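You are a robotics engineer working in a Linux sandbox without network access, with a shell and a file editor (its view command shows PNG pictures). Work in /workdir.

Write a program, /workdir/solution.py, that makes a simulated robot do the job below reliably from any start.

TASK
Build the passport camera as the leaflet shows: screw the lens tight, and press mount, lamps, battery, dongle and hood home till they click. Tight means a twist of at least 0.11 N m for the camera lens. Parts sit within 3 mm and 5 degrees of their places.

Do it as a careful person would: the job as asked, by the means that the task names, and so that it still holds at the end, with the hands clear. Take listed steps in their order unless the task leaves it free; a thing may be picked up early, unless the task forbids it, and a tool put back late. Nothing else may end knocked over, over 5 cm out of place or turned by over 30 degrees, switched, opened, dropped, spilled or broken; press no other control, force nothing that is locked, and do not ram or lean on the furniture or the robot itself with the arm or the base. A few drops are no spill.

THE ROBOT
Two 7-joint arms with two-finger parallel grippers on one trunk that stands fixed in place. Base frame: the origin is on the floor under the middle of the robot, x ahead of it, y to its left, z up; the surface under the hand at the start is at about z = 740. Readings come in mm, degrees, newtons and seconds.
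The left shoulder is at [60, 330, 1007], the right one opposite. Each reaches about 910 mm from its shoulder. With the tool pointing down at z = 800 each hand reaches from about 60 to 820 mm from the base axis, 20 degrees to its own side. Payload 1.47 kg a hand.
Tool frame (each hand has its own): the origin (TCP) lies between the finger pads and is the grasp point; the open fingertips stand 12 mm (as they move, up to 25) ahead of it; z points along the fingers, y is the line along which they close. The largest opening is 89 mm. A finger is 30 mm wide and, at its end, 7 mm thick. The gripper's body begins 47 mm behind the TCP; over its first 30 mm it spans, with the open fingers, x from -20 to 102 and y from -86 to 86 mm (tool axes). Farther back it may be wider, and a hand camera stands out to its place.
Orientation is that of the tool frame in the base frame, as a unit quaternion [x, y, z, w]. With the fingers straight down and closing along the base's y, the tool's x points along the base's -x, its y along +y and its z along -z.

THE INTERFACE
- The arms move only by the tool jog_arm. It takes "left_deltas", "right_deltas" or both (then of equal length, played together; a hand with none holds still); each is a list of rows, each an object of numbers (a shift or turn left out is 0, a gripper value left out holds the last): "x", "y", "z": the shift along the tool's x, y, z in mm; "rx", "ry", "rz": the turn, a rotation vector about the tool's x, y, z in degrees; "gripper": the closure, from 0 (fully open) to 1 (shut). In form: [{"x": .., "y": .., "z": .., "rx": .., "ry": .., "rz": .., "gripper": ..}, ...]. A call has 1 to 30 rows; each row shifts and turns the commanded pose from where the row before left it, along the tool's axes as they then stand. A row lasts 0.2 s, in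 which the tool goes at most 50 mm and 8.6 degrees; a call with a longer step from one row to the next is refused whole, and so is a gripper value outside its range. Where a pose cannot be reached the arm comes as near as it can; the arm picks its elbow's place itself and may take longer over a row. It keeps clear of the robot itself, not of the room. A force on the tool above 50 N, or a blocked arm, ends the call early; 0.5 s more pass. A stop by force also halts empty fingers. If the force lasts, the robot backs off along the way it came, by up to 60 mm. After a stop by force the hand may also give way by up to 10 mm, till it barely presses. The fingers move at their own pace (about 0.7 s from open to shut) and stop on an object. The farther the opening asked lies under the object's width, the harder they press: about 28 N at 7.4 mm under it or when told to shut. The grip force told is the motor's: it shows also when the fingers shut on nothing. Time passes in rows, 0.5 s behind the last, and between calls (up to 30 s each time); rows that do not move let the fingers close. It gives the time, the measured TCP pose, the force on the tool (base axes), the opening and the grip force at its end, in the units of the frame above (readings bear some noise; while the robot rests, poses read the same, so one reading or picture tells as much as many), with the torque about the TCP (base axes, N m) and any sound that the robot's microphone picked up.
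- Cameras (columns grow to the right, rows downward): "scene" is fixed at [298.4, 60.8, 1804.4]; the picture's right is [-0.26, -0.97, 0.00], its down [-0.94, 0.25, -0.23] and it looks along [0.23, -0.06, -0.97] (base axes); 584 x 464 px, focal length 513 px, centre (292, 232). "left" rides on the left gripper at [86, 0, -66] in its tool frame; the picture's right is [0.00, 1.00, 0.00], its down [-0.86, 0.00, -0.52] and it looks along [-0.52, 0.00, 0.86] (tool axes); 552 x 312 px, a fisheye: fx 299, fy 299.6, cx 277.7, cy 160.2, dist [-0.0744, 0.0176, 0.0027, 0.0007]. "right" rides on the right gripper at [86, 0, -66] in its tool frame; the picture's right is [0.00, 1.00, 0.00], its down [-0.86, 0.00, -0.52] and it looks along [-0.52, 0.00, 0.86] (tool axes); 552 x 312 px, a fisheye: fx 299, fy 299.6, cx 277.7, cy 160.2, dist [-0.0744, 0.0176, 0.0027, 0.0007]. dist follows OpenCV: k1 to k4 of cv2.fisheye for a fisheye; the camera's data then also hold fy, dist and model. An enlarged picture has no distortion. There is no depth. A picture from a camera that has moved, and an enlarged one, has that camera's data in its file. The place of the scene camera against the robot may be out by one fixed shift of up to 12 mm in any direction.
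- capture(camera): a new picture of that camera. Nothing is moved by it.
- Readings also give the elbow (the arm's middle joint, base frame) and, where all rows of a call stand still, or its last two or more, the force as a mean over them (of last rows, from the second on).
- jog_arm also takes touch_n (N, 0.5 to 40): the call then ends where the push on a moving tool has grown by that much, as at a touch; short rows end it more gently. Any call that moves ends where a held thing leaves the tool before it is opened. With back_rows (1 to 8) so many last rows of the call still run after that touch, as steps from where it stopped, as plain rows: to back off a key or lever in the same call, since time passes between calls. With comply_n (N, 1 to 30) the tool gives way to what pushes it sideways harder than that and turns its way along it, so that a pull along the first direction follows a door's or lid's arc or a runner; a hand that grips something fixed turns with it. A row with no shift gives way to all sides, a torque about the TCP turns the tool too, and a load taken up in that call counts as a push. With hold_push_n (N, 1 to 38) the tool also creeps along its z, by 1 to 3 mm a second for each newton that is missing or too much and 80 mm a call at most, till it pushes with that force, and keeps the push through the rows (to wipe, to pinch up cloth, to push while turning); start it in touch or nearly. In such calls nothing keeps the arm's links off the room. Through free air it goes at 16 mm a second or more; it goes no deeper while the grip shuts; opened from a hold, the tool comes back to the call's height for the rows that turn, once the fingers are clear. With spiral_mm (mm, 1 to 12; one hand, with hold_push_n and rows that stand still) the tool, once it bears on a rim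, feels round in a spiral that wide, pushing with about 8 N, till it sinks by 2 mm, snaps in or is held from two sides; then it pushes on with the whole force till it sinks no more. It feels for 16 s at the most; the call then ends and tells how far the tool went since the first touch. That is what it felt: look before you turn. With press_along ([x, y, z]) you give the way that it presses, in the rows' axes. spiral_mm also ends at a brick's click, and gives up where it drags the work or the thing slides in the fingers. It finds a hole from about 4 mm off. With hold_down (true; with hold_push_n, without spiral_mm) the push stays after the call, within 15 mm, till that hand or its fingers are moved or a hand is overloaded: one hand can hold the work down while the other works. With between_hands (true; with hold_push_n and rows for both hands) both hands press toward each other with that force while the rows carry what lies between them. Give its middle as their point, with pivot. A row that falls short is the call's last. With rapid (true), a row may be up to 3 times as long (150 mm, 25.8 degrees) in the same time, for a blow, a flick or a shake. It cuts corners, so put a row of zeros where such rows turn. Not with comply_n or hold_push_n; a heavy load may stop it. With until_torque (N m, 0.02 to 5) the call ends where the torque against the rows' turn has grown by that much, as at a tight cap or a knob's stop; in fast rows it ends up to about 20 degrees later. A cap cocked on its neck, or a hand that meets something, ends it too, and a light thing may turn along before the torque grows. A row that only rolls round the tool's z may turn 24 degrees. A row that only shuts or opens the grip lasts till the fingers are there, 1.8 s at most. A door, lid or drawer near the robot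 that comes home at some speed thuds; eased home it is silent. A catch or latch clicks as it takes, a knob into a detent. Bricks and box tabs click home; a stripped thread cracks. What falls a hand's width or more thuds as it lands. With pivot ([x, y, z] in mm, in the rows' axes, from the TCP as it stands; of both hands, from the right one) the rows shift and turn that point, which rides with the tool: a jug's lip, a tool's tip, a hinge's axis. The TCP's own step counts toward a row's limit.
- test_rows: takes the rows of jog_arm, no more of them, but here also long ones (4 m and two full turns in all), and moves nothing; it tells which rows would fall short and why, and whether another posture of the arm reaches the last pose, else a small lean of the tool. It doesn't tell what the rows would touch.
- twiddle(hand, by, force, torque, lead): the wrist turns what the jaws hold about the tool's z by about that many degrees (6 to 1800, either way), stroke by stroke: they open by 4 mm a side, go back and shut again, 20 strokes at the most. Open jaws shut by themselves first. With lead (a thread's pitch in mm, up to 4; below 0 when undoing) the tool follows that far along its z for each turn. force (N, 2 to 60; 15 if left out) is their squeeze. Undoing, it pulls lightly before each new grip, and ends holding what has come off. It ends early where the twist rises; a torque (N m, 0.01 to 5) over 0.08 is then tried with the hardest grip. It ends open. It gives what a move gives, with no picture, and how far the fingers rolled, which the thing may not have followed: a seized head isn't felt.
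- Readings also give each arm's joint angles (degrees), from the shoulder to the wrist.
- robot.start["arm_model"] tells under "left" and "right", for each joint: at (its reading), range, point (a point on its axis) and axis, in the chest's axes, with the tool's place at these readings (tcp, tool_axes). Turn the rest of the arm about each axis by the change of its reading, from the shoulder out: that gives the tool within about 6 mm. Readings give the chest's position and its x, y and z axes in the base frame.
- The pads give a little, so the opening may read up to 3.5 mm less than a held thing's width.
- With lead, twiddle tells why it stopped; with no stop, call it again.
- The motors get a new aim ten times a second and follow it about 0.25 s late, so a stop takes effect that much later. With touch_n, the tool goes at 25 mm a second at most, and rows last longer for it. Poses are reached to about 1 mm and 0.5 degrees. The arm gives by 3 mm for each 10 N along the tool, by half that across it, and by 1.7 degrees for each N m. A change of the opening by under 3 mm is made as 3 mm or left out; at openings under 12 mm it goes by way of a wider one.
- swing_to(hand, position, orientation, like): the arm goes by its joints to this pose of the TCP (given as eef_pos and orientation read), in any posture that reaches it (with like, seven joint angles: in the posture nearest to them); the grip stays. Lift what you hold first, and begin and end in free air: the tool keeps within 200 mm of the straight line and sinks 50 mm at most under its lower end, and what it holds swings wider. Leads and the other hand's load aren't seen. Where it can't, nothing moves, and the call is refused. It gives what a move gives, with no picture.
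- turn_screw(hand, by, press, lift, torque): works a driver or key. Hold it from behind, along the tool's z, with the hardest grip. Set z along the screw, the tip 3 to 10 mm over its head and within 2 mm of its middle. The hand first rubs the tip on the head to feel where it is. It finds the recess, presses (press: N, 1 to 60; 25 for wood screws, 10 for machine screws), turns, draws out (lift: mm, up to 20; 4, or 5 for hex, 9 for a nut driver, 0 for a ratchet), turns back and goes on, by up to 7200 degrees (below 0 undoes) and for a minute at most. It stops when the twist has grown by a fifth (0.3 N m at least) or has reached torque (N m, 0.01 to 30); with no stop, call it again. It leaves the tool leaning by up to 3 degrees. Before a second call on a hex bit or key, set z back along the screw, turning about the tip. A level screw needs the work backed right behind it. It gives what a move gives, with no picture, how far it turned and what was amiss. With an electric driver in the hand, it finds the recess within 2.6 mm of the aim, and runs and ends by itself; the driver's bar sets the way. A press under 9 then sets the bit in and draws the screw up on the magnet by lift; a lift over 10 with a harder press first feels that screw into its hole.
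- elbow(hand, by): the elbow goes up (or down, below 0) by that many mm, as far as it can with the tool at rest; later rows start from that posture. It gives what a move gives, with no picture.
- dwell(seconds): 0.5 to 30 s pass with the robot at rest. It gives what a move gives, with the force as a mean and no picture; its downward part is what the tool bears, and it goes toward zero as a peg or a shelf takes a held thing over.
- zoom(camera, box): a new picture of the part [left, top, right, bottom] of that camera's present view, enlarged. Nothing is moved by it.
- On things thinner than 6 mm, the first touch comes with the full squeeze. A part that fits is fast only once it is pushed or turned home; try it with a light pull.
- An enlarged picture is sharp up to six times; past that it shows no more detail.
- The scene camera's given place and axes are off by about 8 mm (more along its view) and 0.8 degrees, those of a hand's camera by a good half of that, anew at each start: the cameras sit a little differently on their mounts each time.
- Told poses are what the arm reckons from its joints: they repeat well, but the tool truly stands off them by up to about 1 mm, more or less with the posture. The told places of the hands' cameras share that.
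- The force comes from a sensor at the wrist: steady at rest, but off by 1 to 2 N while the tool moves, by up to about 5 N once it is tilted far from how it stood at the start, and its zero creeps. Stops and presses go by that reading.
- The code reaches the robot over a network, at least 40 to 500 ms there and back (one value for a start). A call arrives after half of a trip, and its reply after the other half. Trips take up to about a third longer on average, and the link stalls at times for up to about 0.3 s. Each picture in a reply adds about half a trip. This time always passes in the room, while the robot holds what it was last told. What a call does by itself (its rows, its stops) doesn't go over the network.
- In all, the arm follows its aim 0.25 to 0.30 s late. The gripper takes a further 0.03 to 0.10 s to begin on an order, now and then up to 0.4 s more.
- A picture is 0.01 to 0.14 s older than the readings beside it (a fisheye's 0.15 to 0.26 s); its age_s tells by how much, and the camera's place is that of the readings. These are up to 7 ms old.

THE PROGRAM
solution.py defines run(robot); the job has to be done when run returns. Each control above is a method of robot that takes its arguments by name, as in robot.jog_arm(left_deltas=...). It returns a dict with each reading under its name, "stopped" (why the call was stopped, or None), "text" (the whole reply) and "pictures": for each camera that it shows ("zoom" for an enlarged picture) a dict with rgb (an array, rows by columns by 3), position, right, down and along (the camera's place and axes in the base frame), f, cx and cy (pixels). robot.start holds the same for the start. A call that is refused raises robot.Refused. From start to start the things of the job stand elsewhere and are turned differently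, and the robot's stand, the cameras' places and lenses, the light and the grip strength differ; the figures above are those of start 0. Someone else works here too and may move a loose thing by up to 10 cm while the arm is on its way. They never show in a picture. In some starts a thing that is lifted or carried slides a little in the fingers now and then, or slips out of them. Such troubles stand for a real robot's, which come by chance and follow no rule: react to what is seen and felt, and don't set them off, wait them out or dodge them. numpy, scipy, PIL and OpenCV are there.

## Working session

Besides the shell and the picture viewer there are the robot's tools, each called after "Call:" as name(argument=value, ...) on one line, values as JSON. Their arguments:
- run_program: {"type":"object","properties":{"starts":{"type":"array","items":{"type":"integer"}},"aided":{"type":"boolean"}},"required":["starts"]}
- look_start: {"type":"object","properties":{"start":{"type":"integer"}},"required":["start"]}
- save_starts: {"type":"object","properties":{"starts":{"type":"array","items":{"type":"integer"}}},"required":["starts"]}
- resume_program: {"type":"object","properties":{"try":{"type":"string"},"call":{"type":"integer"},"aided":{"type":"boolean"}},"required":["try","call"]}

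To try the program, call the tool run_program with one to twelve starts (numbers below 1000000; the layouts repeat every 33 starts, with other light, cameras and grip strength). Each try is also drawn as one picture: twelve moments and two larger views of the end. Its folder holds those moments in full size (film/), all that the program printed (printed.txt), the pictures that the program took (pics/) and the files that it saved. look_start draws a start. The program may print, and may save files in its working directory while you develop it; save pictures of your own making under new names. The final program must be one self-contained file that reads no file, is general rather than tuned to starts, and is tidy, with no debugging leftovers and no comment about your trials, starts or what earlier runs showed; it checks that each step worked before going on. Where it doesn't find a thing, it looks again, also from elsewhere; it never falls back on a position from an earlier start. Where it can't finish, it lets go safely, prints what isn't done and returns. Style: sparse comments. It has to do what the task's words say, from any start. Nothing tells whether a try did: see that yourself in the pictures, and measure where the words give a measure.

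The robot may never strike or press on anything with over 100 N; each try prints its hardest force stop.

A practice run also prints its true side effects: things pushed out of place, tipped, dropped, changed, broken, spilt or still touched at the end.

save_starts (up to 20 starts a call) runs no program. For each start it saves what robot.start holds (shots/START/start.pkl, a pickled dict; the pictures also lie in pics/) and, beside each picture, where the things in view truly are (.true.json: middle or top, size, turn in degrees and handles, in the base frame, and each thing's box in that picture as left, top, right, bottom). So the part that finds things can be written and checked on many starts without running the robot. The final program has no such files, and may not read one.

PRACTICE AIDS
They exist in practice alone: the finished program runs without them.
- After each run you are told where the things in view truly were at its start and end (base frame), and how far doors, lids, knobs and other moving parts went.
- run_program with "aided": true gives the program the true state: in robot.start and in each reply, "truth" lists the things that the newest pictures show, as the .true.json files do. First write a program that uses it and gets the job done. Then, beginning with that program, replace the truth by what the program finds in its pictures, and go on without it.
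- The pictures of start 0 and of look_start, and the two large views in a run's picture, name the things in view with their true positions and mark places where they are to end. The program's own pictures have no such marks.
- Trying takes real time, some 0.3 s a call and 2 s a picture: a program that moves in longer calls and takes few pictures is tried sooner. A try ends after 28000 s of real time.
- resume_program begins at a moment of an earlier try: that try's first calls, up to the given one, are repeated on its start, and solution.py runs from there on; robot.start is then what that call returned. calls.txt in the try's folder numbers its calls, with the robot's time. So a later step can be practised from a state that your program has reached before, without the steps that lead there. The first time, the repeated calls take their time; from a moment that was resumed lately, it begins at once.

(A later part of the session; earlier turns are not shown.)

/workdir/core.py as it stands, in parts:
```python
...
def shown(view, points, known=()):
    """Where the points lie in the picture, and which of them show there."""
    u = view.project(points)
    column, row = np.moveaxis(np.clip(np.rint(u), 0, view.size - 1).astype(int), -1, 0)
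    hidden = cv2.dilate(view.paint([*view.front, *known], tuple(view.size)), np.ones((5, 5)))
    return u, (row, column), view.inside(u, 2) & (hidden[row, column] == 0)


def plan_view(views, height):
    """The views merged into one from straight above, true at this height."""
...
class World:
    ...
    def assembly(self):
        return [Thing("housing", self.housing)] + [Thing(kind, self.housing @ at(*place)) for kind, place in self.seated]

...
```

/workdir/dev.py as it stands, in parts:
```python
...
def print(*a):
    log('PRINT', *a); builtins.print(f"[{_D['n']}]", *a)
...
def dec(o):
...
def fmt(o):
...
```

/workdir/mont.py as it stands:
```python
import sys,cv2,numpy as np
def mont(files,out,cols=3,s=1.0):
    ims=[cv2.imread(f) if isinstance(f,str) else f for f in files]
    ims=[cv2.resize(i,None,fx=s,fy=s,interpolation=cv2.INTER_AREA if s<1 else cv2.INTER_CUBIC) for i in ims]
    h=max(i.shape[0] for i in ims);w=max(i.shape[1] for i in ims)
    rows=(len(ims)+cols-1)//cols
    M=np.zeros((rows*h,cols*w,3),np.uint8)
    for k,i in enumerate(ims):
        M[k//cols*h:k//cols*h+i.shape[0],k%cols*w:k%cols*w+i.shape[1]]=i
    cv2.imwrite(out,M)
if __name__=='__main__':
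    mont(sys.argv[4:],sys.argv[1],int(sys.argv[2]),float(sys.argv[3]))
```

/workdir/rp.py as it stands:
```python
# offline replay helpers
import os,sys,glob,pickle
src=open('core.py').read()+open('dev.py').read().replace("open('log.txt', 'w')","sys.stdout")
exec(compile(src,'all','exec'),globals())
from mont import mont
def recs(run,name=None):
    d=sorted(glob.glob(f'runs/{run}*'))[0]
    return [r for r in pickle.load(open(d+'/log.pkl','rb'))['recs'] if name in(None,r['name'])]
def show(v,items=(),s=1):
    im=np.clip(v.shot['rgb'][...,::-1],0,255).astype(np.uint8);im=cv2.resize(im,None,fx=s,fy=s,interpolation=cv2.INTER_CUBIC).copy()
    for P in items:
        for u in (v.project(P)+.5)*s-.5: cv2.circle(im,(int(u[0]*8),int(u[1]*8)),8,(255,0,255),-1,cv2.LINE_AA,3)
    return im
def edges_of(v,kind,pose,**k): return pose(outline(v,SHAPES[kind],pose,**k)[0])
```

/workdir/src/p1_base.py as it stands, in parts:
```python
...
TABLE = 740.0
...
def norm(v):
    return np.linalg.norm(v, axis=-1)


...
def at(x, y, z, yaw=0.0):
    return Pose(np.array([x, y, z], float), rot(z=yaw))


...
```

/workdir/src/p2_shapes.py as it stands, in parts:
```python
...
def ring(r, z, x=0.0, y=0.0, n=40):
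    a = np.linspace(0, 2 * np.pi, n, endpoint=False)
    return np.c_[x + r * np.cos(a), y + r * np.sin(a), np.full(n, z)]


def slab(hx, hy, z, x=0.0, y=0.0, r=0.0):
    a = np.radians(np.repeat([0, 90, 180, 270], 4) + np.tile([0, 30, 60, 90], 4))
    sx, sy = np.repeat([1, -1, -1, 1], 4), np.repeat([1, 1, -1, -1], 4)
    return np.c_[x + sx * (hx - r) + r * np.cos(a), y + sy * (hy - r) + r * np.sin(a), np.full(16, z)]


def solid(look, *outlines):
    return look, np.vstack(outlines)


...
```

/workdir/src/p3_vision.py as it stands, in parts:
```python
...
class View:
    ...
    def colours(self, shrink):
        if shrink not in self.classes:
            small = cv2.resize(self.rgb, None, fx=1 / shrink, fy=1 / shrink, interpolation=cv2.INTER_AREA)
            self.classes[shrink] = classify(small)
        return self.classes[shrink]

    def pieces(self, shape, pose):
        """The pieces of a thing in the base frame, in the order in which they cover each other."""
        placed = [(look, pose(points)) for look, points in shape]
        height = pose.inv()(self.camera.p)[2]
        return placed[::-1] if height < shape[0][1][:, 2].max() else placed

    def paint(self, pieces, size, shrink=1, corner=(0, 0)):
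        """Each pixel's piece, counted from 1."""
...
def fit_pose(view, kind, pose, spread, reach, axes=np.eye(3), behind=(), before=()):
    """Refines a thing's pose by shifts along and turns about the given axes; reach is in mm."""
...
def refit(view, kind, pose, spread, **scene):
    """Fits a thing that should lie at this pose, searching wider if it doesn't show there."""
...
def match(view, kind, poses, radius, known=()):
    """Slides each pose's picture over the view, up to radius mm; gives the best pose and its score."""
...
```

View /workdir/v/a.png

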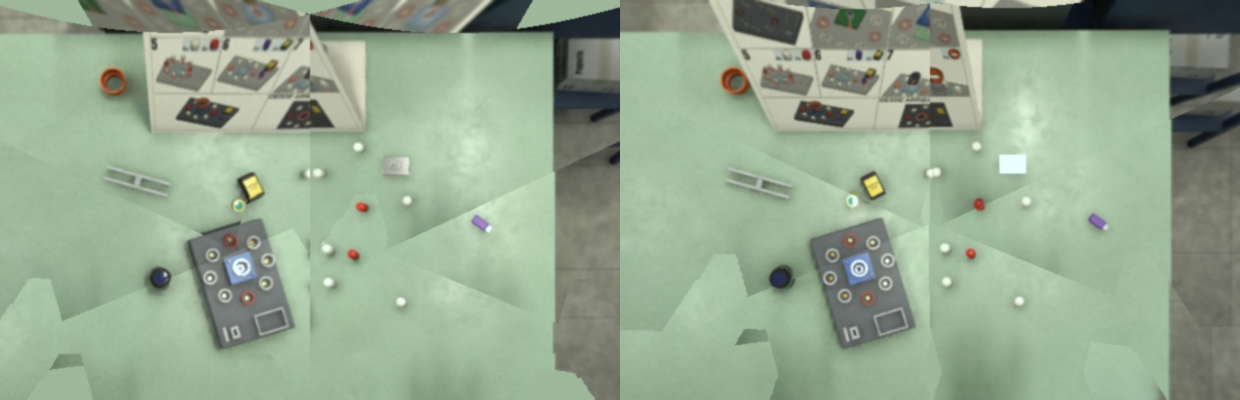

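```bash
cd /workdir && cat > t13.py <<'EOF'
exec(open('rp.py').read())
for d in sorted(glob.glob('runs/018*')):
  for r in recs(d[5:],'survey'):
    vs=dec(r['views'])
    if len(vs)<6: continue
    pv=plan_view(vs,TABLE+28)
    poses = [at(600, 0, TABLE, yaw) for yaw in range(0, 360, 4)]
    p,s=match(pv,"housing",poses,300)
    w=dec(r['job']).world;w.housing=p
    cover=w.pieces(w.assembly()[1:])
    fits=[fit_pose(v,"housing",p,[4,4,0,0,0,2],6,before=cover+v.front)[1] for v in vs if shown(v,p(ring(70,26)))[2].mean()>0.7]
    m=pv.paint([solid('grey',p(slab(110,72,26)))],tuple(pv.size))>0
    c=pv.colours(1)
    builtins.print(d[9:],r['n'],len(w.seated),fmt(p),f'{s:.2f}',np.round(fits,2).tolist(),{k:round(float(c[k][m].mean()),2) for k in c if c[k][m].mean()>0.05},np.median(pv.rgb[m],0))
EOF
python t13.py
```

```text
start10 22 0 <476.0,60.0,740.0 yaw-160.0 z1.000> 0.56 [0.87, 0.84, 0.91] {'white': 0.2, 'grey': 0.72} [105.8 110.9 107.8]
start10 122 4 <476.0,60.0,740.0 yaw-160.0 z1.000> 0.40 [0.93, 0.96] {'white': 0.2, 'grey': 0.64} [102.5 107.2 104.5]
start10 223 8 <476.0,60.0,740.0 yaw-160.0 z1.000> 0.33 [0.89, 0.88, 0.9, 0.9] {'white': 0.19, 'grey': 0.62, 'blue': 0.06} [100.7 106.8 104.6]
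start10 353 11 <476.0,60.0,740.0 yaw-160.0 z1.000> 0.38 [0.86, 0.8, 0.94] {'white': 0.22, 'grey': 0.63} [102.7 107.8 105.5]
start10 418 11 <476.0,60.0,740.0 yaw-160.0 z1.000> 0.36 [0.92, 0.95, 1.0] {'white': 0.21, 'grey': 0.62} [ 99.  103.9 101.5]
start11 22 0 <672.0,92.0,740.0 yaw-84.0 z1.000> 0.51 [0.92, 0.94, 0.82, 0.92, 0.9] {'white': 0.2, 'grey': 0.71} [103.5 108.  105.4]
start11 183 5 <672.0,92.0,740.0 yaw-84.0 z1.000> 0.33 [0.91, 0.92, 0.87, 0.87, 0.89] {'white': 0.23, 'grey': 0.6} [106.  111.  108.3]
start11 365 11 <672.0,88.0,740.0 yaw-84.0 z1.000> 0.27 [0.96, 0.88, 0.55, 0.57] {'white': 0.23, 'grey': 0.59} [100.7 105.3 102.8]
start11 429 11 <672.0,92.0,740.0 yaw-84.0 z1.000> 0.33 [0.92, 0.87, 0.99, 1.0] {'white': 0.22, 'grey': 0.62, 'blue': 0.05} [100.2 104.5 102.6]
start4 22 0 <472.0,136.0,740.0 yaw-164.0 z1.000> 0.43 [0.85, 0.92, 0.89] {'white': 0.25, 'grey': 0.67} [110.1 114.  110.7]
start4 82 2 <472.0,132.0,740.0 yaw-164.0 z1.000> 0.32 [0.9, 0.91, 0.87, 0.84] {'white': 0.23, 'grey': 0.61, 'blue': 0.05} [110.3 115.3 112.5]
start4 104 2 <472.0,136.0,740.0 yaw-164.0 z1.000> 0.23 [0.88, 0.87, 0.84, 0.67] {'white': 0.3, 'grey': 0.55} [117.3 121.8 118.3]
start5 22 0 <532.0,20.0,740.0 yaw172.0 z1.000> 0.60 [0.9, 0.93, 0.88, 0.82] {'white': 0.15, 'grey': 0.75} [104.8 109.2 107.2]
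start6 22 0 <684.0,-40.0,740.0 yaw-88.0 z1.000> 0.60 [0.87, 0.91, 0.92, 0.93] {'white': 0.11, 'grey': 0.79} [ 95.7 100.7  98.9]
start6 205 8 <684.0,-40.0,740.0 yaw-92.0 z1.000> 0.36 [0.96, 0.93, 0.99, 0.97] {'white': 0.16, 'grey': 0.64, 'blue': 0.07} [95.3 99.2 98.1]
start6 324 11 <684.0,-40.0,740.0 yaw-92.0 z1.000> 0.29 [0.84, 0.95, 0.9, 0.94] {'white': 0.19, 'grey': 0.61, 'blue': 0.08, 'red': 0.05} [92.4 97.1 96. ]
start6 428 12 <684.0,-40.0,740.0 yaw-92.0 z1.000> 0.36 [0.86, 0.76, 0.91, 0.83] {'white': 0.19, 'grey': 0.57, 'black': 0.05, 'blue': 0.06} [94.8 98.6 96.8]
start6 493 12 <684.0,-40.0,740.0 yaw-88.0 z1.000> 0.35 [0.88, 0.9, 0.79, 0.94] {'white': 0.17, 'grey': 0.58, 'black': 0.05, 'blue': 0.08} [90.8 94.9 92.3]
start7 22 0 <700.0,-16.0,740.0 yaw-92.0 z1.000> 0.63 [0.81, 0.89, 0.9, 0.95] {'white': 0.14, 'grey': 0.78} [101.9 107.8 106.3]
start7 332 11 <688.0,-8.0,740.0 yaw-92.0 z1.000> 0.43 [0.94, 0.87, 0.94, 0.97] {'white': 0.16, 'grey': 0.68, 'blue': 0.06} [93.3 98.  96.8]
start7 397 11 <688.0,-12.0,740.0 yaw-92.0 z1.000> 0.34 [0.88, 0.94, 0.95, 1.0] {'white': 0.18, 'grey': 0.65, 'blue': 0.06, 'red': 0.05} [ 97.1 102.8 101.3]
start8 22 0 <432.0,28.0,740.0 yaw172.0 z1.000> 0.59 [0.89, 0.85] {'white': 0.13, 'grey': 0.76} [105.1 111.1 109.3]
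start8 300 11 <432.0,24.0,740.0 yaw172.0 z1.000> 0.41 [0.81, 0.94] {'white': 0.16, 'grey': 0.67, 'blue': 0.05} [93.5 98.5 97.5]
start9 22 0 <660.0,-20.0,740.0 yaw-104.0 z1.000> 0.62 [0.83, 0.9, 0.94] {'white': 0.11, 'grey': 0.79} [ 97.  102.1 100.6]
start9 311 11 <660.0,-24.0,740.0 yaw-104.0 z1.000> 0.41 [0.94, 0.96, 0.94, 1.0, 0.99] {'white': 0.15, 'grey': 0.68, 'blue': 0.07} [87.7 91.1 91.8]
start9 376 11 <660.0,-20.0,740.0 yaw-104.0 z1.000> 0.36 [0.9, 0.93, 1.0, 1.0] {'white': 0.16, 'grey': 0.66, 'blue': 0.07, 'red': 0.05} [93.8 98.9 98.2]
```

```bash
cd /workdir && awk '/==== INSTALL lens/{c++} c>=1' runs/018_start8/log.txt | sed 's/  */ /g' | cut -c1-330 | grep -v "fit " | head -60
```

```text
 ==== INSTALL lens [-30. 0. 39.] after call 370
 take( lens<516.9,343.5,740.0 yaw0.0 z1.000> (-30.00 0.00 38.60))
 choose -> (Plan(2.4 l <516.9,343.5,779.8 y0 p0> w42 o56 -> <463.8,22.3,778.6 yaw-45.0 z1.000>) True) 
 park( R)
 #371 668s R jog_arm 26r => <329.8,-530.6,958.6 y-30 p0> w25.9 F[-0.2, -0.3, -0.4] 
 #372 672s L jog_arm 17r g56 => <517.3,343.4,831.1 y0 p0> w56.0 F[0.3, -0.2, 0.3] 
 examine( L lens<516.9,343.5,740.0 yaw0.0 z1.000>)
 #373 672s L zoom box=(190 73 382 265) => 
 -> None lens<516.5,342.0,740.1 yaw-0.0 z1.000>TRUE [516.0, 343.0, 762.0] yaw54.0 tilt0 z[740.0, 784.0]
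 choose -> (Plan(1.8 l <516.5,342.0,779.9 y0 p0> w42 o56 -> <463.8,22.3,778.6 yaw-45.0 z1.000>) True) 
 #374 673s L jog_arm 3r g56 => <517.2,341.8,831.2 y0 p0> w56.0 F[0.2, -0.2, 0.2] 
 #375 676s L jog_arm 14r touch_n=5 => <517.4,341.8,779.9 y0 p0> w56.0 F[0.4, -0.4, 0.3] 
 #376 678s L jog_arm 1r g0 => <517.4,341.8,780.1 y0 p0> w42.0 F[0.5, 0.1, 0.6] 
 -> (Plan(1.8 l <516.5,342.0,779.9 y0 p0> w42 o56 -> <463.8,22.3,778.6 yaw-45.0 z1.000>) True) 
 insert( L <463.8,22.3,778.6 yaw-45.0 z1.000> (-30.00 0.00 38.60))
 #377 682s L jog_arm 17r => <464.1,21.8,835.8 y-45 p1> w42.0 F[0.3, 0.1, -1.0] 
 sight( L (-30.00 0.00 38.60))
 #378 682s L zoom box=(158 69 418 312) => 
 -> <462.0,20.4,778.2 yaw-45.0 z1.000> hold <-1.4,0.1,40.2 y0 p-0> at <463.4,22.4,795.5 yaw-45.0 z1.000> TRUE [464.0, 23.0, 818.0] yaw9.0 tilt1 z[795.0, 840.0] housing <432.2,23.9,740.0 yaw173.3 z1.000> TRUE [433.0, 25.0, 760.0] yaw174.0 tilt0 z[740.0, 781.0]
 #379 683s L jog_arm 2r => <463.0,19.6,828.9 y-45 p-0> w42.0 F[0.2, 0.1, -0.9] 
 #380 685s L jog_arm 10r touch_n=4.00 => <463.6,19.5,821.6 y-45 p-0> w42.0 F[0.2, 0.1, 0.4] heard: pop | 8 : TOUCH
 #381 687s L jog_arm 5r hold_push_n=5 => <463.4,19.5,821.5 y-45 p-0> w42.0 F[1.2, 0.4, 3.7] 
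 #382 688s L jog_arm 5r hold_push_n=8 => <463.5,19.4,821.5 y-45 p-0> w42.0 F[-0.2, 1.2, 7.2] 
 #383 690s L jog_arm 5r hold_push_n=2 => <463.4,19.4,821.6 y-45 p-0> w42.0 F[0.5, 0.0, 0.4] 
 #384 691s L jog_arm 1r g56 => <463.4,19.4,821.5 y-45 p-0> w56.0 F[0.4, 0.1, 0.2] heard: snap
 screw( L [462.4 20.4 778.6])
 #385 693s L jog_arm 9r g54 => <462.2,20.2,809.5 y-83 p-0> w52.8 F[0.3, 0.0, 0.2] 
 #386 695s L jog_arm 1r g0 => <462.3,20.3,809.6 y-83 p-0> w42.0 F[0.2, 0.0, 0.3] 
 #387 696s L jog_arm 1r g54 => <462.3,20.2,809.6 y-83 p-0> w54.2 F[0.3, 0.0, 0.2] 
 #388 700s L jog_arm 16r g54 => <462.7,21.1,809.6 y7 p-0> w54.2 F[0.1, 0.0, 0.0] 
 #389 702s L jog_arm 1r g0 => <462.7,21.0,809.6 y7 p-0> w42.0 F[0.6, 2.5, 0.5] 
 #390 703s L jog_arm 1r g54 => <462.6,20.7,809.5 y7 p-0> w54.2 F[0.4, 0.1, 0.2] 
 #391 704s L jog_arm 2r g54 => <462.7,20.7,809.6 y7 p-0> w54.2 F[0.4, 0.0, 0.1] 
 #392 735s L twiddle by=600 force=3 torque=0.18 lead=1.00 => <462.2,21.0,809.4 y127 p0> w63.3 F[0.4, -0.1, 0.1] J[ -6 28 46 118 -29 46 -174] fingers rolled: 600.0 | strokes: 4
 #393 736s L jog_arm 1r g60 => <462.2,21.0,809.4 y127 p0> w60.5 F[0.5, -0.1, 0.1] J[ -6 28 46 118 -29 46 -174] 
 #394 739s L jog_arm 21r g54 => <460.0,20.3,809.1 y100 p0> w54.2 F[0.3, -0.1, 0.4] J[ -28 95 100 113 -91 101 -175] left hand out of reach, approached as far as the arm can: row 6 (row 6: joint 7 at its end (1 is at the shoulder); short by 1.0 mm and 6.0 degrees)
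 SETBACK in screw: the left hand did not get there
 PRINT lens: the left hand did not get there
 recover()
 #395 740s L jog_arm 5r => <460.0,20.4,833.7 y100 p0> w54.2 F[0.1, 0.0, 0.0] J[ -28 93 102 112 -88 103 -175] 
 survey()
 #396 743s L jog_arm 10r => <457.8,19.5,1080.1 y100 p0> w54.2 F[0.3, -0.2, 0.3] J[ -1 87 141 85 -92 141 -176] 
 #397 745s L jog_arm 19r g89 => <458.4,21.7,1079.0 y100 p0> w88.9 F[0.3, -0.1, 0.5] J[ -2 87 141 86 -92 141 -176] left hand out of reach, approached as far as the arm can: row 2 (row 2: joint 7 at its end (1 is at the shoulder); short by 6.0 mm and 2.0 degrees)
 SETBACK in survey: the left hand did not get there
 SETBACK in recover: the left hand did not get there
 PRINT lens: the left hand did not get there
 recover()
 survey()
 #398 746s L jog_arm 19r g89 => <457.9,23.2,1078.7 y100 p1> w88.9 F[0.0, 0.0, 0.2] J[ -2 87 141 85 -91 141 -176] left hand out of reach, approached as far as the arm can: row 3 (row 3: joint 7 at its end (1 is at the shoulder); short by 5.0 mm and 5.0 degrees)
 SETBACK in survey: the left hand did not get there
 SETBACK in recover: the left hand did not get there
 PRINT lens: the left hand did not get there
 park( L)
 #399 747s L jog_arm 24r => <457.1,26.0,1078.0 y100 p1> w88.9 F[0.3, 0.3, 0.2] J[ -2 88 141 86 -91 142 -175] left hand out of reach, approached as far as the arm can: row 1 (row 1: joint 7 at its end (1 is at the shoulder); short by 9.0 mm and 1.0 degrees)
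 SETBACK in park: the left hand did not get there
 Traceback (most recent call last):
 File "solution.py", line 1595, in run
 try: _run(robot)
 ~~~~^^^^^^^
 File "solution.py", line 1441, in run
```

```bash
cd /workdir && grep -H "==== DONE \(dongle\|battery\|hood\|lens\|filter\)" runs/01[2-8]*/log.txt | sed 's/  */ /g; s/runs.//; s/.log.txt: ==== DONE//' | cut -c1-120; grep -c "pop" runs/01[2-8]*/log.txt | grep -v ":0"; awk '/==== INSTALL dongle/{c++} /==== INSTALL lens/{c=0} c>=1' runs/018_start5/log.txt | sed 's/  */ /g' | cut -c1-200 | tail -32
```

```text
012_start0 filter TRUE [621.0, 51.0, 783.0] yaw-39.0 tilt0 z[778.0, 788.0] want [621.7 50.9 778. ]
012_start0 battery TRUE [638.0, -73.0, 777.0] yaw-95.0 tilt0 z[766.0, 788.0] want [643.4 -70.1 766. ]
012_start0 dongle TRUE [559.0, -67.0, 789.0] yaw85.0 tilt1 z[767.0, 811.0] want [563.6 -66.9 766. ]
012_start0 lens TRUE [615.0, 47.0, 802.0] yaw153.0 tilt0 z[780.0, 824.0] want [616.1 46.9 779. ]
012_start0 hood TRUE [615.0, 47.0, 827.0] yaw-39.0 tilt0 z[815.0, 839.0] want [615.9 47.2 815. ]
012_start1 filter TRUE [631.0, 41.0, 783.0] yaw-110.0 tilt0 z[778.0, 788.0] want [630.9 41.3 778. ]
012_start1 battery TRUE [671.0, -75.0, 777.0] yaw98.0 tilt0 z[766.0, 788.0] want [679.2 -69. 766. ]
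012_start1 dongle TRUE [594.0, -86.0, 788.0] yaw97.0 tilt7 z[766.0, 811.0] want [597.1 -84.2 766. ]
012_start1 lens TRUE [626.0, 37.0, 802.0] yaw149.0 tilt0 z[780.0, 824.0] want [625.4 37.4 779. ]
012_start1 hood TRUE [627.0, 37.0, 827.0] yaw-167.0 tilt0 z[815.0, 839.0] want [626.5 36.8 815. ]
012_start2 filter TRUE [566.0, -87.0, 783.0] yaw-18.0 tilt0 z[778.0, 788.0] want [565.9 -86.8 778. ]
012_start2 battery TRUE [686.0, -81.0, 777.0] yaw169.0 tilt1 z[766.0, 788.0] want [688.3 -79.5 766. ]
012_start2 dongle TRUE [672.0, -155.0, 788.0] yaw169.0 tilt1 z[766.0, 810.0] want [ 671.7 -154. 766. ]
012_start2 lens TRUE [565.0, -87.0, 802.0] yaw-100.0 tilt0 z[780.0, 824.0] want [564.9 -87.7 779. ]
012_start2 hood TRUE [565.0, -87.0, 827.0] yaw-72.0 tilt0 z[815.0, 839.0] want [565.2 -87.5 815. ]
012_start3 filter TRUE [668.0, 156.0, 783.0] yaw-152.0 tilt0 z[778.0, 788.0] want [667.9 156.6 778. ]
012_start3 battery TRUE [680.0, 36.0, 777.0] yaw83.0 tilt0 z[766.0, 788.0] want [685.9 36.1 766. ]
012_start3 dongle TRUE [604.0, 46.0, 788.0] yaw84.0 tilt5 z[766.0, 811.0] want [610.3 44.1 766. ]
012_start3 lens TRUE [665.0, 157.0, 800.0] yaw164.0 tilt0 z[778.0, 822.0] want [665.6 157.7 779. ]
012_start3 hood TRUE [665.0, 157.0, 827.0] yaw139.0 tilt0 z[815.0, 839.0] want [665.9 157.7 815. ]
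017_start1 filter TRUE [631.0, 41.0, 783.0] yaw-110.0 tilt0 z[778.0, 788.0] want [631.3 41.5 778. ]
017_start1 lens TRUE [631.0, 41.0, 801.0] yaw166.0 tilt0 z[779.0, 823.0] want [630.9 41.4 779. ]
017_start4 filter TRUE [501.0, 143.0, 783.0] yaw80.0 tilt0 z[778.0, 788.0] want [501.4 142. 778. ]
017_start4 lens TRUE [500.0, 143.0, 802.0] yaw-167.0 tilt0 z[780.0, 824.0] want [501.4 142. 779. ]
017_start5 filter TRUE [560.0, 15.0, 783.0] yaw-94.0 tilt0 z[778.0, 788.0] want [559.4 15.8 778. ]
017_start5 lens TRUE [559.0, 15.0, 800.0] yaw-133.0 tilt0 z[778.0, 822.0] want [560.2 15. 779. ]
017_start7 filter TRUE [700.0, 13.0, 783.0] yaw-130.0 tilt0 z[778.0, 788.0] want [700.6 12.3 778. ]
017_start7 lens TRUE [699.0, 13.0, 800.0] yaw31.0 tilt0 z[778.0, 822.0] want [700.5 12.2 779. ]
018_start10 filter TRUE [501.0, 71.0, 783.0] yaw109.0 tilt0 z[778.0, 788.0] want [502.2 71.5 778. ] TRUE [474.0, 62.0, 7
018_start11 filter TRUE [669.0, 124.0, 783.0] yaw-82.0 tilt0 z[778.0, 788.0] want [668.7 123.4 778. ] TRUE [671.0, 94.0,
018_start5 filter TRUE [559.0, 16.0, 783.0] yaw-95.0 tilt0 z[778.0, 788.0] want [559.9 15.3 778. ] TRUE [530.0, 20.0, 76
018_start5 battery TRUE [439.0, 1.0, 777.0] yaw173.0 tilt0 z[766.0, 788.0] want [439.4 1.1 766. ] TRUE [530.0, 20.0, 760
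018_start5 dongle TRUE [448.0, 76.0, 788.0] yaw173.0 tilt0 z[766.0, 810.0] want [448.8 75.5 766. ] TRUE [530.0, 20.0, 76
018_start5 lens TRUE [560.0, 17.0, 800.0] yaw-139.0 tilt0 z[778.0, 822.0] want [560.5 15.8 778.6] TRUE [530.0, 20.0, 760
018_start5 hood TRUE [560.0, 17.0, 827.0] yaw21.0 tilt0 z[815.0, 839.0] want [560.4 16. 815. ] TRUE [530.0, 20.0, 760.0]
018_start6 filter TRUE [684.0, -10.0, 783.0] yaw-1.0 tilt0 z[778.0, 788.0] want [683.7 -10. 778. ] TRUE [684.0, -40.0, 7
018_start6 battery TRUE [713.0, -128.0, 777.0] yaw-90.0 tilt0 z[766.0, 788.0] want [ 714. -128.9 766. ] TRUE [684.0, -40
018_start7 filter TRUE [687.0, 20.0, 783.0] yaw-130.0 tilt0 z[778.0, 788.0] want [687.5 19.2 778. ] TRUE [686.0, -10.0, 
018_start8 filter TRUE [462.0, 22.0, 783.0] yaw-17.0 tilt0 z[778.0, 788.0] want [463.7 21.5 778. ] TRUE [433.0, 25.0, 76
018_start8 battery TRUE [342.0, 5.0, 777.0] yaw173.0 tilt1 z[766.0, 788.0] want [342.5 5.3 766. ] TRUE [433.0, 25.0, 760
018_start8 dongle TRUE [350.0, 79.0, 788.0] yaw-7.0 tilt1 z[766.0, 810.0] want [352.1 81.1 766. ] TRUE [433.0, 25.0, 760
018_start9 filter TRUE [666.0, 5.0, 783.0] yaw-61.0 tilt0 z[778.0, 788.0] want [666.5 4.8 778. ] TRUE [660.0, -23.0, 760
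runs/012_start0/log.txt:1
runs/012_start1/log.txt:1
runs/012_start2/log.txt:2
runs/012_start3/log.txt:1
runs/013_start1/log.txt:2
runs/014_start1/log.txt:4
runs/016_start1/log.txt:2
runs/017_start1/log.txt:2
runs/017_start4/log.txt:3
runs/017_start5/log.txt:3
runs/017_start7/log.txt:4
runs/018_start5/log.txt:1
runs/018_start8/log.txt:1
 sight( L (88.00 -45.00 26))
 #341 669s L zoom box=(152 26 408 282) => 
 fit dongle moved [ 0. -0.2 -0.2] turn [ 0. -0. 0.] share 0.46
 fit dongle moved [ 0. -0.2 -0.2] turn [-0. -0. 0.] share 0.46
 fit dongle moved [ 0.1 -0.2 -0.2] turn [-0.1 -0.1 0. ] share 0.46
 fit housing moved [-0.1 0.6 -0.4] turn [-0. -0. 0.3] share 0.95
 -> <448.8,75.5,765.6 yaw172.8 z1.000> hold <9.2,-0.0,47.3 y90 p0> at <448.7,74.9,790.9 yaw172.4 z1.000> TRUE [449.0, 75.0, 813.0] yaw173.0 tilt0 z[791.0, 835.0] housing <530.5,19.8,740.0 yaw172.8 z1.
 #342 670s L jog_arm 2r => <445.4,53.4,820.6 y-97 p-38> w19.2 F[-0.8, 0.0, 0.0] 
 #343 673s L jog_arm 12r touch_n=4.00 => <445.9,54.2,816.1 y-97 p-38> w19.2 F[-0.5, 0.1, 0.1] 7 : TOUCH
 #344 674s L jog_arm 5r hold_push_n=5 => <446.0,54.0,815.7 y-97 p-38> w19.2 F[-2.3, 1.1, 6.0] 
 #345 676s L jog_arm 5r hold_push_n=4 => <446.0,54.0,815.7 y-97 p-38> w19.2 F[-2.0, 1.0, 4.8] 
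 #346 683s L jog_arm 30r hold_push_n=4 => <445.6,53.8,815.4 y-97 p-38> w19.2 F[-1.6, 0.4, 5.5] 
 #347 685s L jog_arm 5r hold_push_n=8 => <445.5,53.9,815.0 y-97 p-38> w19.2 F[-0.9, 0.0, 7.4] 
 #348 686s L jog_arm 5r hold_push_n=14 => <445.6,53.7,813.7 y-97 p-38> w19.2 F[-0.1, 0.7, 13.1] 
 #349 688s L jog_arm 5r hold_push_n=20 => <445.6,53.6,812.4 y-97 p-39> w19.2 F[-1.9, 0.6, 20.8] 
 #350 690s L jog_arm 5r hold_push_n=2 => <445.8,54.1,812.7 y-97 p-38> w19.2 F[1.0, -1.7, 2.5] 
 #351 691s L jog_arm 1r g26 => <445.1,54.8,812.1 y-97 p-38> w26.0 F[-0.8, 0.0, 0.0] 
 #352 693s L jog_arm 5r => <445.0,54.9,851.1 y-97 p-38> w26.0 F[-0.6, -0.2, 0.0] 
 press( L dongle [448.7 75.7 766. ])
 #353 696s L jog_arm 12r g0 => <447.9,75.8,855.7 y-60 p-0> w0.0 F[-0.7, -0.1, -0.1] 
 #354 700s L jog_arm 18r touch_n=4.00 => <448.6,74.8,839.3 y-60 p-0> w0.0 F[-0.7, 0.3, 0.6] 14 : TOUCH
 #355 701s L jog_arm 5r hold_push_n=10 => <448.9,75.3,839.2 y-60 p0> w0.0 F[-1.8, 1.3, 11.5] 
 #356 703s L jog_arm 5r hold_push_n=18 => <448.7,75.3,839.1 y-60 p0> w0.0 F[-1.7, 1.9, 18.4] 
 #357 705s L jog_arm 5r hold_push_n=24 => <448.0,75.5,834.7 y-60 p1> w0.0 F[-2.3, 1.6, 24.2] heard: snap
 #358 707s L jog_arm 5r hold_push_n=2 => <446.9,76.2,834.6 y-60 p0> w0.0 F[1.0, 0.5, 2.7] 
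 #359 708s L jog_arm 5r => <446.2,76.1,858.7 y-60 p0> w0.0 F[-0.7, 0.2, 0.1] 
 -> 0.05 
 check( L dongle (88.00 -45.00 26))
 #360 708s L zoom box=(169 42 385 258) => 
 fit housing moved [ 0.5 -0.7 0.1] turn [-0. -0. 0.] share 0.96
 fit dongle moved [ 0.1 -0.2 0. ] turn [ 0. -0. 0.] share 0.96
 ==== DONE dongle TRUE [448.0, 76.0, 788.0] yaw173.0 tilt0 z[766.0, 810.0] want [448.8 75.5 766. ] TRUE [530.0, 20.0, 760.0] yaw173.0 tilt0 z[740.0, 781.0]
```

```bash
cd /workdir && for d in runs/012* runs/018*; do echo -n "${d#runs/}: "; awk '/==== INSTALL/{printf " %s", substr($3,1,3)} /heard/{match($0,/heard: [^|]*/); s=substr($0,RSTART+7,RLENGTH-7); gsub(/ /,"",s); printf "[%s]", s}' $d/log.txt; echo; done; grep -h "twiddle" runs/018_start5/log.txt | sed 's/  */ /g' | cut -c1-420; grep -h "heard: pop" -B2 -A4 runs/012_start2/log.txt | sed 's/  */ /g' | cut -c1-200 | tail -8
```

```text
012_start0:  boa mou[snap] fil pod[snap] pod[snap] pod[snap] emi[snap] emi[snap] pod[snap] pod[snap] pod[snap] bat[snap] don[snap] len[pop] hoo[snap]
012_start1:  boa mou[snap] fil pod[snap] pod[snap] pod[snap] emi[snap] emi[snap] pod[snap] pod[snap] pod[snap] bat[snap] don don[snap] len[pop] hoo[snap]
012_start2:  boa mou[snap] fil emi[snap] pod[snap] pod[snap] pod[snap] pod[snap] pod[snap] pod[snap] emi[snap] bat[snap] don[snap] len[pop][snap][pop] hoo[snap]
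012_start3:  boa mou[snap] fil pod[snap] pod[snap] pod[snap] emi[snap] emi[snap] pod[snap] pod[snap] pod[snap] bat[snap] don[snap] len len[pop][snap] hoo[snap]
018_start10:  boa mou[snap] fil emi[snap] pod pod[snap] pod[snap] pod[snap] pod[snap] pod pod[snap] pod[snap] emi[snap] bat bat bat
018_start11:  boa mou[snap] fil pod[snap] pod[snap] pod pod[snap] emi[snap] emi[snap] pod[snap] pod[snap] pod[snap] bat bat bat
018_start4:  boa mou[snap] fil fil
018_start5:  boa mou[snap] fil emi[snap] pod[snap] pod[snap] pod[snap] pod[snap] pod[snap] pod[snap] emi[snap] bat[snap] don[snap] len[pop][snap] hoo[snap]
018_start6:  boa mou[snap] fil pod[snap] pod[snap] pod[snap] emi[snap] emi[snap] pod pod[snap] pod[snap] pod[snap] bat bat[snap] don don don
018_start7:  boa mou[snap] fil pod[snap] pod[snap] pod[snap] emi[snap] emi[snap] pod[snap] pod[snap] pod[snap] bat bat bat
018_start8:  boa mou[snap] fil emi[snap] pod[snap] pod[snap] pod[snap] pod[snap] pod[snap] pod[snap] emi[snap] bat bat[snap] don[snap] len[pop][snap]
018_start9:  boa mou[snap] fil pod[snap] pod[snap] pod[snap] emi[snap] emi[snap] pod[snap] pod[snap] pod[snap] bat bat bat
 #381 789s L twiddle by=600 force=3 torque=0.18 lead=1.00 => <559.2,16.3,808.2 y-47 p-0> w63.2 F[-0.9, -0.1, 0.4] J[ 16 35 20 97 -15 50 -5] fingers rolled: 600.0 | strokes: 5
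 #384 831s L twiddle by=600 force=3 torque=0.18 lead=1.00 => <559.7,16.1,809.0 y-50 p-0> w62.4 F[-0.8, -0.1, 0.2] J[ 19 35 16 97 -12 50 -10] fingers rolled: 461.0 | strokes: 5 | stopped: the twist at the wrist rose to the torque asked for
 #387 848s L twiddle by=600 force=3 torque=0.18 lead=1.00 => <560.4,16.3,809.5 y9 p-0> w63.2 F[-0.7, 0.0, 0.2] J[28 34 5 97 -4 49 43] fingers rolled: 1.0 | strokes: 2 | stopped: the twist at the wrist rose to the torque asked for
 #284 556s L jog_arm 0.0 => <565.1,-87.8,821.2 y-45 p0> w42.1 F[-0.7, 0.9, 6.2] stops so far: 1, the hardest at 50 N
 screw( L <565.0,-87.5,778.6 yaw-14.7 z1.000>)
 #285 619s L twiddle 0.0 => <564.3,-87.0,820.4 y-46 p-1> w61.9 F[0.2, 0.3, -0.4] J[36 46 5 75 -5 60 -3] heard: snap | stops so far: 1, the hardest at 50 N | fingers rolled: 900.0 | strokes: 7
 #286 625s L twiddle 0.0 => <565.0,-87.5,820.2 y-127 p-1> w42.1 F[-0.2, -0.2, -0.4] J[ 26 47 20 75 -18 61 -78] heard: pop | stops so far: 1, the hardest at 50 N | fingers rolled: 82.0 | strokes: 2 | s
 #287 649s L twiddle 0.0 => <565.1,-87.6,821.7 y-48 p-1> w62.9 F[0.1, 0.3, -0.4] J[35 46 6 74 -6 60 -5] stops so far: 1, the hardest at 50 N | fingers rolled: 93.0 | strokes: 4 | stopped: the twist at
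 -> True 
 -> True 
 #288 650s L jog_arm 0.0 => <565.1,-87.6,821.7 y-48 p-1> w62.9 F[0.2, 0.4, -0.4] stops so far: 1, the hardest at 50 N
```

```bash
cd /workdir && for d in runs/018*; do grep -A6 " check(" $d/log.txt | grep "fit " | grep -v housing | sed 's/  */ /g; s/\[ */[/' | awk '{k=$2; s=$NF; gsub(/[\[\]]/,""); printf "%s %.1f %s\n", k, sqrt($4*$4+$5*$5), s}'; done | sort | awk '{n[$1]++; if($2>m[$1])m[$1]=$2; if(!($1 in s)||$3<s[$1])s[$1]=$3} END{for(k in n)print k,n[k],"maxoff",m[k],"minshare",s[k]}'; for d in runs/018*; do grep -A3 " check(" $d/log.txt | grep "fit housing" | awk '{print $NF}'; done | sort | head -5 | xargs
```

```text
battery 3 maxoff 0.7 minshare 0.67
emitter 14 maxoff 0.9 minshare 0.00
board 8 maxoff 0.9 minshare 0.61
pod 42 maxoff 0.9 minshare 0.00
dongle 2 maxoff 0.5 minshare 0.78
lens 1 maxoff 0.6 minshare 0.80
hood 1 maxoff 0.2 minshare 0.98
filter 7 maxoff 0.6 minshare 0.00
mount 8 maxoff 0.2 minshare 0.81
0.56 0.59 0.67 0.67 0.71
```

```bash
cd /workdir && cat > t13.py <<'EOF'
exec(open('rp.py').read())
ims=[];res={}
for d in sorted(glob.glob('runs/018*')):
  for r in recs(d[5:],'check'):
    if not r['views']: continue
    v=dec(r['views'])[0];w=dec(r['job']).world;kind,place=r['args'][1:3]
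    others=[t for t in w.assembly() if norm(t.pose.p-w.housing(place))>0.1]
    housing,share=refit(v,"housing",w.housing,[3,3,0.7,0,0,1],before=w.pieces(w.assembly()[1:])+v.front)
    seat=housing@at(*place)
    pose,share=fit_pose(v,kind,seat,[2,2,0.3,0,0,0],3,behind=w.pieces(others),before=v.front)
    E=edges_of(v,kind,seat,behind=w.pieces(others),before=v.front)
    res.setdefault(kind,[]).append((round(share,2),len(E)))
    if share<0.3 and len(ims)<8: ims.append(cv2.resize(show(v,[E]),(330,330)))
for k in res: builtins.print(k,sorted((float(a),b) for a,b in res[k]))
ims+=[ims[0]*0]*(8-len(ims))
cv2.imwrite('v/a.png',np.vstack([np.hstack(ims[:4]),np.hstack(ims[4:])]))
EOF
python t13.py
```

```text
board [(0.61, 121), (0.64, 122), (0.67, 125), (0.75, 120), (0.78, 120), (0.8, 119), (0.81, 124), (0.87, 124)]
mount [(0.81, 139), (0.9, 127), (0.92, 156), (0.93, 107), (0.93, 159), (0.94, 104), (0.97, 136), (0.98, 156)]
filter [(0.0, 0), (0.0, 0), (0.0, 4), (0.56, 27), (0.72, 30), (0.73, 31), (0.8, 30)]
emitter [(0.0, 5), (0.0, 7), (0.0, 8), (0.0, 9), (0.0, 10), (0.0, 11), (0.0, 11), (0.56, 15), (0.58, 19), (0.6, 15), (0.76, 15), (0.85, 20), (0.89, 17), (0.95, 17)]
pod [(0.0, 0), (0.0, 0), (0.0, 0), (0.0, 0), (0.0, 0), (0.0, 0), (0.0, 3), (0.0, 8), (0.0, 9), (0.0, 9), (0.0, 9), (0.0, 10), (0.0, 10), (0.0, 10), (0.0, 11), (0.0, 11), (0.89, 17), (0.89, 17), (0.89, 18), (0.94, 15), (0.94, 16), (0.94, 17), (0.95, 18), (0.95, 18), (0.95, 19), (0.95, 20), (1.0, 13), (1.0, 13), (1.0, 14), (1.0, 14), (1.0, 16), (1.0, 16), (1.0, 17), (1.0, 17), (1.0, 17), (1.0, 17), (1.0, 17), (1.0, 18), (1.0, 18), (1.0, 18), (1.0, 18), (1.0, 19)]
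battery [(0.67, 89), (0.78, 89), (0.84, 111)]
dongle [(0.78, 36), (0.96, 25)]
lens [(0.8, 129)]
hood [(0.98, 49)]
```

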